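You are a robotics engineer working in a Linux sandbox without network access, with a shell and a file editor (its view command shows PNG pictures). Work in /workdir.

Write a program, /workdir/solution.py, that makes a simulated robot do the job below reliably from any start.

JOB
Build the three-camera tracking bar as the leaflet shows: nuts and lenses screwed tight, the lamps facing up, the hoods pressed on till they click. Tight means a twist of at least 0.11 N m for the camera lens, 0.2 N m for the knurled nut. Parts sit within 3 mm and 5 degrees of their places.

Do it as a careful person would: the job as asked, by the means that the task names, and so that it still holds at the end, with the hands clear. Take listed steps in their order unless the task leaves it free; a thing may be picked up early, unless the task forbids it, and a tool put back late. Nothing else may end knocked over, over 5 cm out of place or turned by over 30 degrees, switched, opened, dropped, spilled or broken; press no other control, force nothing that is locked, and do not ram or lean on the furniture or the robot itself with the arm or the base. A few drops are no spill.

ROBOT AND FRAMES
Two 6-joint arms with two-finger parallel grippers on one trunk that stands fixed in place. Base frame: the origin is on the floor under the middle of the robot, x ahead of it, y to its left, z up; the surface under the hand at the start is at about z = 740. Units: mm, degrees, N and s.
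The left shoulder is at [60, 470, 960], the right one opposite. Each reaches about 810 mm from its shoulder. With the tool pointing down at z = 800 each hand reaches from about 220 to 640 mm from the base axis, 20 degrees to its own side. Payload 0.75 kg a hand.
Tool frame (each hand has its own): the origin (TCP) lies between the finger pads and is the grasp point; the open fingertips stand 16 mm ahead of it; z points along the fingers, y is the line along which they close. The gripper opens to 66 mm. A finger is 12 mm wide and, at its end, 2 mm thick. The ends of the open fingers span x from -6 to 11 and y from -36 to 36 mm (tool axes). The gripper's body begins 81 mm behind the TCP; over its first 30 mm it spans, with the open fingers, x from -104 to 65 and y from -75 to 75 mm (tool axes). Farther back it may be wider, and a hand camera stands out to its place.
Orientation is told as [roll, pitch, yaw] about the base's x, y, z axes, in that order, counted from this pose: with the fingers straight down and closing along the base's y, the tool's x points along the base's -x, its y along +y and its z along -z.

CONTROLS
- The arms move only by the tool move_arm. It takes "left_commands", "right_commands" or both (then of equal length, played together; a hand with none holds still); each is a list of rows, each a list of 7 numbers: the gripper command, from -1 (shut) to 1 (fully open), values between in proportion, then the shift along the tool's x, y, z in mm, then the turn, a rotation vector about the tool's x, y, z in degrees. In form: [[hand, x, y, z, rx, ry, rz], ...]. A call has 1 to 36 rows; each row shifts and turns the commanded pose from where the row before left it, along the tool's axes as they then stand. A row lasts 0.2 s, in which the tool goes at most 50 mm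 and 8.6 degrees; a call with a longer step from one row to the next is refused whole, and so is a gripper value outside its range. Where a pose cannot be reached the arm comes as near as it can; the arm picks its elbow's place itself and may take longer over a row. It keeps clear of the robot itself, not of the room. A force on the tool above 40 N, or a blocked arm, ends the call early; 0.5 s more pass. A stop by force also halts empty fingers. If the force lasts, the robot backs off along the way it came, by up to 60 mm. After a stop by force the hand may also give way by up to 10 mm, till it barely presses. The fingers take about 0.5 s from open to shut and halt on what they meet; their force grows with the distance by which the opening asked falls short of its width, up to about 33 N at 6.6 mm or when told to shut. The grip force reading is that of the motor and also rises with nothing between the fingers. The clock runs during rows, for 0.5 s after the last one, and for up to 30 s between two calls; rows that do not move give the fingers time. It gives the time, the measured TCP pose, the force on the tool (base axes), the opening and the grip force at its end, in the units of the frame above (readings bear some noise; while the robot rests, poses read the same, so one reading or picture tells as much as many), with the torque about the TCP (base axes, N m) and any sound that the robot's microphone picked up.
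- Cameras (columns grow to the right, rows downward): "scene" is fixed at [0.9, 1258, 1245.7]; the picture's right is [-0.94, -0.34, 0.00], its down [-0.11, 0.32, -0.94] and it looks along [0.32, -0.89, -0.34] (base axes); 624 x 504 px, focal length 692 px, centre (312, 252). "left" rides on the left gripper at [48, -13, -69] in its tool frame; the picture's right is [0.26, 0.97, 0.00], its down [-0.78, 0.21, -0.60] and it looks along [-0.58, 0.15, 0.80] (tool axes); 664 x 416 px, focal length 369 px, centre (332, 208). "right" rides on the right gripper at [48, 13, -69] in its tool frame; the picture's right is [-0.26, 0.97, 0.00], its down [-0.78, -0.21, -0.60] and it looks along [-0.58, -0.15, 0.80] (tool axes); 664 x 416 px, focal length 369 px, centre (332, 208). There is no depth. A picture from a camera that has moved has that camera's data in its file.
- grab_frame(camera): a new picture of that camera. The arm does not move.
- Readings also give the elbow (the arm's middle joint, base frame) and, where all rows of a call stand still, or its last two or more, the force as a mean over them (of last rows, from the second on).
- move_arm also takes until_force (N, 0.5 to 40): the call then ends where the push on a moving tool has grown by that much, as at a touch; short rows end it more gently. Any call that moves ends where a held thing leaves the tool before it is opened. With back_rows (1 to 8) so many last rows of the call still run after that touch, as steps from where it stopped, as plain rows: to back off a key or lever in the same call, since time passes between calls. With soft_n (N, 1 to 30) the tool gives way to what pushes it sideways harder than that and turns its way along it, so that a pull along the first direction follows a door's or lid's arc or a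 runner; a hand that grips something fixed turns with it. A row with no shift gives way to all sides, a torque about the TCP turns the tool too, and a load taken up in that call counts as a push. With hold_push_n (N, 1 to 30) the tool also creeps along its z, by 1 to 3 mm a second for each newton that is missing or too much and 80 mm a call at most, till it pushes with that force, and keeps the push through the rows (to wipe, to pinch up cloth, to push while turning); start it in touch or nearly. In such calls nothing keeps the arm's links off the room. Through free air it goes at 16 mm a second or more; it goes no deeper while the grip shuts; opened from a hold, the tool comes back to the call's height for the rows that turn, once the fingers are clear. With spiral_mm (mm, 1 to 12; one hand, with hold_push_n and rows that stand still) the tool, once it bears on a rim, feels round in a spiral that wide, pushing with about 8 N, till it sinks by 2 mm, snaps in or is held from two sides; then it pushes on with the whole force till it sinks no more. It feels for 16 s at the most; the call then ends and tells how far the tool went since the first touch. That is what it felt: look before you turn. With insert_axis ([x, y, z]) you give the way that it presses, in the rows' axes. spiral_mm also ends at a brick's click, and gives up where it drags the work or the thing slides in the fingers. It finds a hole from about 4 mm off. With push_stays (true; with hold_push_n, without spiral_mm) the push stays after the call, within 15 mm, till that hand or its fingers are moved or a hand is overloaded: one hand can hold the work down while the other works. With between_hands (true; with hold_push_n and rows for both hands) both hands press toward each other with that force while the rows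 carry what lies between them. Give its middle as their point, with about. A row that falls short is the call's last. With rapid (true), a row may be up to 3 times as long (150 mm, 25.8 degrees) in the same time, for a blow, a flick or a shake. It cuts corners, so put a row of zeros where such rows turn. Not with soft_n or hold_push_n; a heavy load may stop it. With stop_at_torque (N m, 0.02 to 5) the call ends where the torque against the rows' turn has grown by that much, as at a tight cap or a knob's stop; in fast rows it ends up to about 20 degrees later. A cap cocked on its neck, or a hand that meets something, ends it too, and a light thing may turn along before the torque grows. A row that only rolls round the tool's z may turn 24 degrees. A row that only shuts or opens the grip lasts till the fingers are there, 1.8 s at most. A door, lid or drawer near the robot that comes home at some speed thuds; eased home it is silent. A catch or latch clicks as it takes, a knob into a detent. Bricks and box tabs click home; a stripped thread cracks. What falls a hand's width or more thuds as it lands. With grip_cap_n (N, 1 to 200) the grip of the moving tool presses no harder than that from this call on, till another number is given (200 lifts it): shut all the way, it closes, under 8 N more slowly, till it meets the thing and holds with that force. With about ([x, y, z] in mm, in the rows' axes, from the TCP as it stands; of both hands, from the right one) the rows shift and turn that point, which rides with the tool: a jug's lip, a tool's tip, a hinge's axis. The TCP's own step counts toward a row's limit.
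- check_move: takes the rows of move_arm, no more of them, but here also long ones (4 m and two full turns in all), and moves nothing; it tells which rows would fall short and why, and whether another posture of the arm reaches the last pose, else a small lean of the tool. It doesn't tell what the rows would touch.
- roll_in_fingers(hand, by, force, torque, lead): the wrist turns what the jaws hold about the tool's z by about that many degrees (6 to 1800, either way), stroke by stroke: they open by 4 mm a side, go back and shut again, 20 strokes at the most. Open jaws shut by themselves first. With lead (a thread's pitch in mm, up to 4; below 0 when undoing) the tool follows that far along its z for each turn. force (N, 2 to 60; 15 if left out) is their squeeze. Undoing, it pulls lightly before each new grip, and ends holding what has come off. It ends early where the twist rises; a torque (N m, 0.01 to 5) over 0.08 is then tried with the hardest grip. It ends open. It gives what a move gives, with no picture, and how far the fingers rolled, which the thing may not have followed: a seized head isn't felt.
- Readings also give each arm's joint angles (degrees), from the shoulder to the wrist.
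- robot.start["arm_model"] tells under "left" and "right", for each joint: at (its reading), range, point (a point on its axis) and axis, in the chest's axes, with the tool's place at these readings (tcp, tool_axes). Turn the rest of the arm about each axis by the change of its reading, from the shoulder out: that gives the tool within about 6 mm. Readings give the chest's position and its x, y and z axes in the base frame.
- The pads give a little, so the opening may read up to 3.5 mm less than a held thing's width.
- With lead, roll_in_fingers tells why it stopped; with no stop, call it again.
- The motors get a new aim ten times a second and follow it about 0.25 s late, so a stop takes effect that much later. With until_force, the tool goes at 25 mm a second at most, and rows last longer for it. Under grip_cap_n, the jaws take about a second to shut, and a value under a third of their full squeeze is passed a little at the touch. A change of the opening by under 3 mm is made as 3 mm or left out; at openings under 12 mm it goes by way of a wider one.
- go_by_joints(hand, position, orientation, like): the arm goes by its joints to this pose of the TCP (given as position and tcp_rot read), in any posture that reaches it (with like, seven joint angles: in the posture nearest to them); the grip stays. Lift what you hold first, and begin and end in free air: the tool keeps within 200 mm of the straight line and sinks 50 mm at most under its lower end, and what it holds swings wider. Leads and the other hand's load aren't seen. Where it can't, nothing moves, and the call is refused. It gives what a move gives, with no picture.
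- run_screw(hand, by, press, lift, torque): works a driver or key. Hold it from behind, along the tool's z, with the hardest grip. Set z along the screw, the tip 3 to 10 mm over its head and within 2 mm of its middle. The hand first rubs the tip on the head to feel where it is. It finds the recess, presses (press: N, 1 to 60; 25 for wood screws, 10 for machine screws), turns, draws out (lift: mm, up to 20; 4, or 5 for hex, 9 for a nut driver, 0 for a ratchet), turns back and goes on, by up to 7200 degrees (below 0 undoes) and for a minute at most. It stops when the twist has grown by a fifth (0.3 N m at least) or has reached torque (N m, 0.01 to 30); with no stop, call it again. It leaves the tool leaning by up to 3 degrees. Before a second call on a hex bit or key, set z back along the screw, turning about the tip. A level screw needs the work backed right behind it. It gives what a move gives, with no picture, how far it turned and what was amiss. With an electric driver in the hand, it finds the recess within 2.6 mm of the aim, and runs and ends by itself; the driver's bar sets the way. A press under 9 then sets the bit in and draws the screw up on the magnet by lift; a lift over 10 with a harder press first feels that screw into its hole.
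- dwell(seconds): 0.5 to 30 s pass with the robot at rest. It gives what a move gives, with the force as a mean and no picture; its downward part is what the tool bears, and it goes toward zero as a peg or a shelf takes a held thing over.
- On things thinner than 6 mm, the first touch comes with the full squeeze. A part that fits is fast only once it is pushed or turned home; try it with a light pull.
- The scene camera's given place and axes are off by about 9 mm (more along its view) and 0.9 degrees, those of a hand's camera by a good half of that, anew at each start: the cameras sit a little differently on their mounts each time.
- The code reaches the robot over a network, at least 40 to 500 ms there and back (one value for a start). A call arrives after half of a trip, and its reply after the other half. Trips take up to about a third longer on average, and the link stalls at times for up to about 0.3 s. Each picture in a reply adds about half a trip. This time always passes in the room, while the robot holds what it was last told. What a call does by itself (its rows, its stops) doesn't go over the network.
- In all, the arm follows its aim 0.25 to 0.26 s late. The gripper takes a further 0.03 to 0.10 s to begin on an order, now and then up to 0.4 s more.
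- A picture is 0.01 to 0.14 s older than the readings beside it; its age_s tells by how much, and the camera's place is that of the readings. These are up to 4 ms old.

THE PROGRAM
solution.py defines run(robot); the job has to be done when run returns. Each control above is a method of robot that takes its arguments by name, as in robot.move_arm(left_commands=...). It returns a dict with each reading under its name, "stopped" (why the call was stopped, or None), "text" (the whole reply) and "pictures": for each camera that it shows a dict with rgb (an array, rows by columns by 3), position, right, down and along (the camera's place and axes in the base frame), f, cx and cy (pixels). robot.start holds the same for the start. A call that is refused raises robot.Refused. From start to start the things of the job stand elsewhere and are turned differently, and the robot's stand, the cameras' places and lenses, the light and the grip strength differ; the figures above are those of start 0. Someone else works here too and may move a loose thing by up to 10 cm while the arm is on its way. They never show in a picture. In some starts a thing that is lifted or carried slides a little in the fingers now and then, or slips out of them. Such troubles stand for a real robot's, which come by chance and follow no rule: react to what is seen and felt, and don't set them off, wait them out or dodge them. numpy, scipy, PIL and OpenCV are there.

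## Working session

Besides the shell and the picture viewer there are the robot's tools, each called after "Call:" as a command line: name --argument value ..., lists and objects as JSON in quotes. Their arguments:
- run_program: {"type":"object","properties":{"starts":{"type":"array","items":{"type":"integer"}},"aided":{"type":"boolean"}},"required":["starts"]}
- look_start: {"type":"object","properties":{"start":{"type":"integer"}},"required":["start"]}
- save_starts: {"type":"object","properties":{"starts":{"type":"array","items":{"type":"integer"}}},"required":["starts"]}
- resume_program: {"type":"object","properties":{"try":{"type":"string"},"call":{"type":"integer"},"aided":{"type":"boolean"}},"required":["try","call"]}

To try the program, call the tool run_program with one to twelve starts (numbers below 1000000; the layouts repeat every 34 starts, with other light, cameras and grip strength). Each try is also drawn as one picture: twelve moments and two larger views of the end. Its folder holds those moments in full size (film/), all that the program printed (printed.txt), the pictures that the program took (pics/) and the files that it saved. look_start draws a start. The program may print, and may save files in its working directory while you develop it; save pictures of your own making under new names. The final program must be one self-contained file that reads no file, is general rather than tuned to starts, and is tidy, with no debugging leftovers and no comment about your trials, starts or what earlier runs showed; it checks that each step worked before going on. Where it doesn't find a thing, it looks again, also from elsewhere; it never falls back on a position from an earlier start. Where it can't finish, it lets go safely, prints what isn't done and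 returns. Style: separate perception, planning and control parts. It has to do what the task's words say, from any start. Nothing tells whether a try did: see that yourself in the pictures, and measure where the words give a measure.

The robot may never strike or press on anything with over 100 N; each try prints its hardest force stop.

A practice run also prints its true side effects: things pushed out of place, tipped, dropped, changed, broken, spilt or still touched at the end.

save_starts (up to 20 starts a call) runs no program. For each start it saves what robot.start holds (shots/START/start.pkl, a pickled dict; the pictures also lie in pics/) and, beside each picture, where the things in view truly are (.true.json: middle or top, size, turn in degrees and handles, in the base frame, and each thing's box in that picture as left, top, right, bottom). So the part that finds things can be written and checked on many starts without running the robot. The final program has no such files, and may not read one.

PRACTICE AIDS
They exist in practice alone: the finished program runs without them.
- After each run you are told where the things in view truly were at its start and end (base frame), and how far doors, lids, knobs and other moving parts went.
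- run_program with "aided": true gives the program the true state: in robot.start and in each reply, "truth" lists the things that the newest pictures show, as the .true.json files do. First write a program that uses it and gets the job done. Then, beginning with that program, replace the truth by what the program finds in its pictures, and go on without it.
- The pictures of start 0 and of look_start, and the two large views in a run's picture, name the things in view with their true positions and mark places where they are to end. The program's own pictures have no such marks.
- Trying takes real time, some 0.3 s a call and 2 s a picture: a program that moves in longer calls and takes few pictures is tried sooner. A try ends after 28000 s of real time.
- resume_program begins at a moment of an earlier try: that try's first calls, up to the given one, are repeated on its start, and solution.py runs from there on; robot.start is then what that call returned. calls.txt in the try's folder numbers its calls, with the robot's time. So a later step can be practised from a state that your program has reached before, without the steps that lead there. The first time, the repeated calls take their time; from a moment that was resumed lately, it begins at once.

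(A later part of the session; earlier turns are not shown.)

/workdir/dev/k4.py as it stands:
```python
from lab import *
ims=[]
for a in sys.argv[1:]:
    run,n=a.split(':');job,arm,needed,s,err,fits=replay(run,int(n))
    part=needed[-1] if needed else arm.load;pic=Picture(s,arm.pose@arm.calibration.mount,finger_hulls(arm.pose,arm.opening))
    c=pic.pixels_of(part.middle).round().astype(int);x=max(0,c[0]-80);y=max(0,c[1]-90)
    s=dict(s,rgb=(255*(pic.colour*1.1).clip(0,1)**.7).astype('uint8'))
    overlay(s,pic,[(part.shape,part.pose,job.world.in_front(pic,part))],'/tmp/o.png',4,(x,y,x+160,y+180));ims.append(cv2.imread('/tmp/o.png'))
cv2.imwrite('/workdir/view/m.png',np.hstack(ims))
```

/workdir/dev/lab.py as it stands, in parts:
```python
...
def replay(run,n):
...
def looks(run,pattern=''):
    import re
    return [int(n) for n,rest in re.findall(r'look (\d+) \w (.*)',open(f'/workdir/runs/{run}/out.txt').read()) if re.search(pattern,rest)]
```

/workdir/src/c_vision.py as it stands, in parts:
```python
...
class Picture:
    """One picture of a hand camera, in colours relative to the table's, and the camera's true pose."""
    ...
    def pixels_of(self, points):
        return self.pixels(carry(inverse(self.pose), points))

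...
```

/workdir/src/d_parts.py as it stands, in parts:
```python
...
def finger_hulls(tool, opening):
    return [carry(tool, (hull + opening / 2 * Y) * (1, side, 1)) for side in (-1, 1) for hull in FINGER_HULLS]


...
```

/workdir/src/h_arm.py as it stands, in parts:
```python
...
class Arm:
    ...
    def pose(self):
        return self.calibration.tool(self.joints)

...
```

```bash
cd /workdir/runs && for s in 39 41 45 48 50 51 52 64 65; do echo -n "$s: "; grep -A1 "look.*chassis.*ring" 034_start$s/out.txt | grep "rel" | grep -v held | sed 's/ *rel//; s/yaw [-0-9.]*//' | tr '\n' '|' | cut -c1-230; echo; done; grep -h "SETBACK" -B1 034_start{41,45,50,51,52,64,65}/out.txt | grep -v "^--" | cut -c1-170 | grep -A1 "look" | head -40
```

```text
39:  [159.5   0.1  47.2] tilt 0.7  T [160.   -0.6] 44.0| [-0.9  0.7 45.5] tilt 0.4  T [-1.  1.] 44.0| [-160.3   -0.2   44.4] tilt 0.9  T [-161.     1.1] 44.0|

41:  [159.9   0.7  46.3] tilt 0.6  T [160.1   0. ] 44.0| [ 0.4 -0.1 45.2] tilt 0.1  T [0. 0.] 44.0| [-159.8    0.3   45.5] tilt 0.1  T [-160.1    0.8] 44.0|

45:  [160.6  -0.3  43.8] tilt 0.3  T [161.  -2.] 44.0| [ 0.5  0.6 45.6] tilt 0.1  T [1. 0.] 44.0| [-159.9    0.7   46.6] tilt 0.4  T [-160.    1.] 44.0|

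48:  [160.    0.   45.5] tilt 0.5  T [160.   -0.3] 44.0| [-160.1    0.7   45.7] tilt 0.7  T [-160.     1.2] 44.0| [ 0.2  0.9 45.5] tilt 0.3  T [0. 1.] 44.0|

50:  [-160.2    0.2   46. ] tilt 0.5  T [-160.2   -0.2] 43.0| [ 1.   2.8 51.7] tilt 0.2  T [0. 0.] 44.0| [160.   -0.1  45.4] tilt 0.4  T [160.2   1.3] 44.0| [-0.5 -0.4 45.2] tilt 0.2  T [-1.  0.] 44.0|

51:  [160.    0.1  44.7] tilt 0.9  T [160.1  -1.6] 44.0| [ 0.6  0.3 46.1] tilt 0.7  T [0. 0.] 43.0| [-160.2    1.    47.9] tilt 1.0  T [-161.1    1.3] 44.0|

52:  [159.6   0.5  46.5] tilt 0.5  T [160.   -0.6] 44.0| [ 0.7 -0.9 44.6] tilt 0.4  T [ 1. -0.] 44.0| [-159.7   -0.2   44.7] tilt 0.2  T [-160.     1.7] 44.0|

64:  [160.   -0.1  45.4] tilt 0.9  T [160.   -1.3] 44.0| [-1.   0.1 45.9] tilt 0.7  T [-1.  0.] 44.0| [-159.7    0.8   46. ] tilt 1.1  T [-160.    -1.3] 44.0|

65:  [160.1   0.2  46. ] tilt 0.6  T [160.   -1.7] 44.0| [ 0.2  0.  45.5] tilt 0.3  T [0. 0.] 44.0| [-160.    -0.4   44.7] tilt 0.4  T [-160.     1.9] 44.0|

    look 434 l lens(stale) s0.00 [441.6 370.1 753.8] y-149.1 t89.9 |T [453.0, 369.0, 754.0] y-149.0 t90
  SETBACK <run_path>.Setback: the lens is not seen where it should be
    look 438 l lens s0.92 [443.1 369.1 754.3] y-148.9 t90.1 |T [453.0, 369.0, 754.0] y-149.0 t90
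  SETBACK <run_path>.Setback: the lens lies otherwise than planned for
--
    look 438 l nut(stale) s0.00 [539.2 190.3 796.4] y58.9 t0.0 |T [425.0, 206.0, 792.0] y124.0 t0
  SETBACK <run_path>.Setback: the nut is not seen where it should be
    look 604 l lens(stale) s0.00 [368.2 577.6 751.5] y103.4 t90.0 |T [373.0, 322.0, 754.0] y-92.0 t90
  SETBACK <run_path>.Setback: the lens is not seen where it should be
    look 93 r camera(stale) s0.94 [317.6  60.2 759.3] y30.8 t0.2 |T [332.0, 150.0, 758.0] y-58.0 t0
  SETBACK <run_path>.Setback: the camera is not seen where it should be
    look 694 l lens(stale) s0.00 [663.3 322.1 751.7] y-77.7 t89.9 |T [667.0, 319.0, 754.0] y-126.0 t90
  SETBACK <run_path>.Setback: the lens is not seen where it should be
--
    look 572 l lens s0.91 [493.7 442.2 755.4] y-178.5 t90.1 |T [492.0, 442.0, 754.0] y-179.0 t90
  SETBACK <run_path>.Setback: the lens lies otherwise than planned for
--
    look 176 r camera(stale) s0.72 [348.6 -84.8 760.5] y-79.6 t0.3 |T [321.0, -166.0, 758.0] y-82.0 t0
  SETBACK <run_path>.Setback: the camera is not seen where it should be
```

```bash
cd /workdir/runs && grep -B14 -A14 "look 438 l nut" 034_start51/out.txt | grep -v "settle\|press" | cut -c1-200; echo ...;  grep "577.6\|57[0-9]\.[0-9] 75" 034_start51/out.txt | cut -c1-200; grep -A8 "look 604" 034_start51/out.txt | cut -c1-160
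```

```text
    - gone lens(stale) s0.00 [682.8 219.9 754.9] y-88.7 t89.9 |T [552.0, 305.0, 754.0] y-122.0 t91
    + new lens s0.00 [546.7 306.2 752.1] y147.7 t90.0 |T [552.0, 305.0, 754.0] y-122.0 t91
    + new lens s0.00 [718.5 413.  752.4] y-44.6 t90.2 |T [718.0, 413.0, 754.0] y-137.0 t90
    look 424 l chassis s0.88 [499.2 121.6 748.9] y57.4 t0.8 |T [502.0, 122.0, 770.0] y59.0 t0
      sink True [192.7  -0.5  41.4] F [ 4.4 -1.6  2.5]
    taken open 57.6 off [ 0.8  0.4 -0.5] F [-7.6  3.2  2. ]
    + new lens s0.00 [373.7 318.6 754.7] y175.7 t90.0 |T [376.0, 322.0, 754.0] y-94.0 t90
    + new lens s0.00 [368.2 577.6 751.5] y103.4 t90.0 |T [376.0, 322.0, 754.0] y-94.0 t90
    look 436 l 
== call 436 t 954 real 1494 step nut x1 missing []
  MOVE left nut [539.2 190.3 796.4] lean 0 twist 0 yaw -31 -> ('slot', 80.0) [427.8 201.7 800.1] yaw 0
    - gone lens(stale) s0.00 [603.2 283.4 754.8] y-115.5 t89.9 |T [718.0, 413.0, 754.0] y-137.0 t90
    - gone nut(stale) s0.00 [539.2 190.3 796.4] y58.9 t0.0 |T [425.0, 206.0, 792.0] y124.0 t0
    look 438 l nut(stale) s0.00 [539.2 190.3 796.4] y58.9 t0.0 |T [425.0, 206.0, 792.0] y124.0 t0
  SETBACK <run_path>.Setback: the nut is not seen where it should be
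== call 438 t 960 real 1501 step nut x1 missing ['nut']
    - gone lens(stale) s0.00 [546.7 306.2 752.1] y147.7 t90.0 |T [376.0, 322.0, 754.0] y-94.0 t90
    + new nut s0.00 [423.6 204.1 799.2] y84.7 t0.0 |T [425.0, 206.0, 792.0] y124.0 t0
    look 440 l 
== call 440 t 965 real 1508 step nut x1 missing []
  FASTEN nut 80.0
    look 442 l chassis s0.97 [424.2 125.7 748.1] y88.0 t0.4 |T [421.0, 126.0, 770.0] y87.0 t0 ; nut s0.94 [424.  206.2 797.7] y90.9 t0.0 |T [425.0, 206.0, 792.0] y124.0 t0
         rel [80.5  2.8 49. ] tilt 0.4 yaw -0.00 T [80.1 -1.2] 44.0
      close [77.2 -2.  63.3] -> [75.8 -2.6 63.2] 25.2
      !! 450 [] stopped in row 5 (left hand): the held thing left the tool; the commanded pose is now the measured o
      stroke -90 stop True twist 0.05 [62.5 11.2 61. ] F [ 2.3 -1.8  2.3] 3.6
...
    + new lens s0.00 [368.2 577.6 751.5] y103.4 t90.0 |T [376.0, 322.0, 754.0] y-94.0 t90
  MOVE left lens [368.2 577.6 751.5] lean -30 twist 0 yaw -257 -> down [396.6 460.  759.6] yaw -60
    - gone lens(stale) s0.00 [368.2 577.6 751.5] y103.4 t90.0 |T [373.0, 322.0, 754.0] y-92.0 t90
    look 604 l lens(stale) s0.00 [368.2 577.6 751.5] y103.4 t90.0 |T [373.0, 322.0, 754.0] y-92.0 t90
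    look 604 l lens(stale) s0.00 [368.2 577.6 751.5] y103.4 t90.0 |T [373.0, 322.0, 754.0] y-92.0 t90
  SETBACK <run_path>.Setback: the lens is not seen where it should be
== call 604 t 1310 real 2134 step lens x2 missing []
  MOVE left lens [374.2 317.9 754. ] lean 0 twist 0 yaw -2 -> down [321.6 260.  753.6] yaw -60
    look 606 l lens s0.97 [374.  321.3 755.4] y-1.3 t90.1 |T [373.0, 322.0, 754.0] y-92.0 t90
      settle 3 calls [-1.1  0.1 -0.3]
      sink True [192.8  50.   23.9] [192.4  47.3  21. ] F [-1.5  1.8  2.1]
    taken open 26.4 off [-1.  -0.4  0.9] F [-3.3  0.4  3.3]
    look 615 l lens s1.00 [322.9 263.1 780.3] y-59.7 t91.0 |T [320.0, 262.0, 779.0] y-149.0 t91
```

```bash
cd /workdir/dev && grep "look.*nut s0" ../runs/034_start34/out.txt | sed -n 4,60p | awk '{print $2}' | tr '\n' ' '; python k4.py 034_start34:320 034_start34:322 2>&1 | tail -3
```

```text
206 210 212 302 304 320 322 335 348 355 363 372 380 387 395 404 412 418 426 432 440 447 455 464 472 479 487 493 501 510 518 528 536 542 550 557 565 576 584 592 600 607 615 621 629 638 646 654 662 670 678 687 695 701 709 716 724 
```

View /workdir/view/m.png

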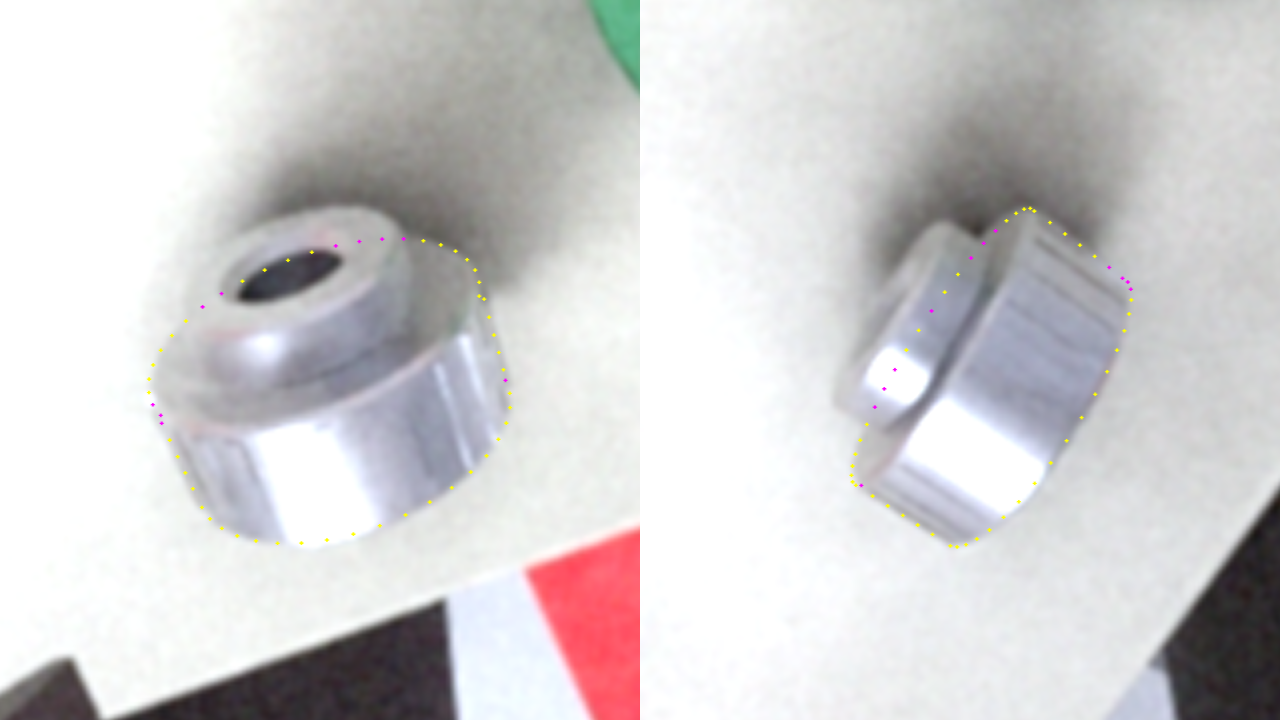

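```bash
cd /workdir/dev && python - <<'E'
from lab import *
ims=[]
for run,pat in (('034_start41','^ring s0'),('034_start65','^ring s0'),('034_start41','^hood s0'),('034_start65','^hood s0'),('034_start41','^camera s0'),('034_start65','^lens s0.* t0')):
    n=looks(run,pat)[0];job,arm,needed,s,err,fits=replay(run,n)
    part=needed[-1] if needed else arm.load;pic=Picture(s,arm.pose@arm.calibration.mount,finger_hulls(arm.pose,arm.opening))
    c=pic.pixels_of(part.middle).round().astype(int);x=max(0,c[0]-110);y=max(0,c[1]-110)
    ims.append(cv2.resize((255*(pic.colour[...,::-1]*.9).clip(0,1)**.7).astype('uint8')[y:y+220,x:x+220],None,fx=2,fy=2,interpolation=cv2.INTER_CUBIC))
cv2.imwrite('../view/m.png',np.vstack([np.hstack(ims[:3]),np.hstack(ims[3:])]))
E
```

```text
(no output)
```

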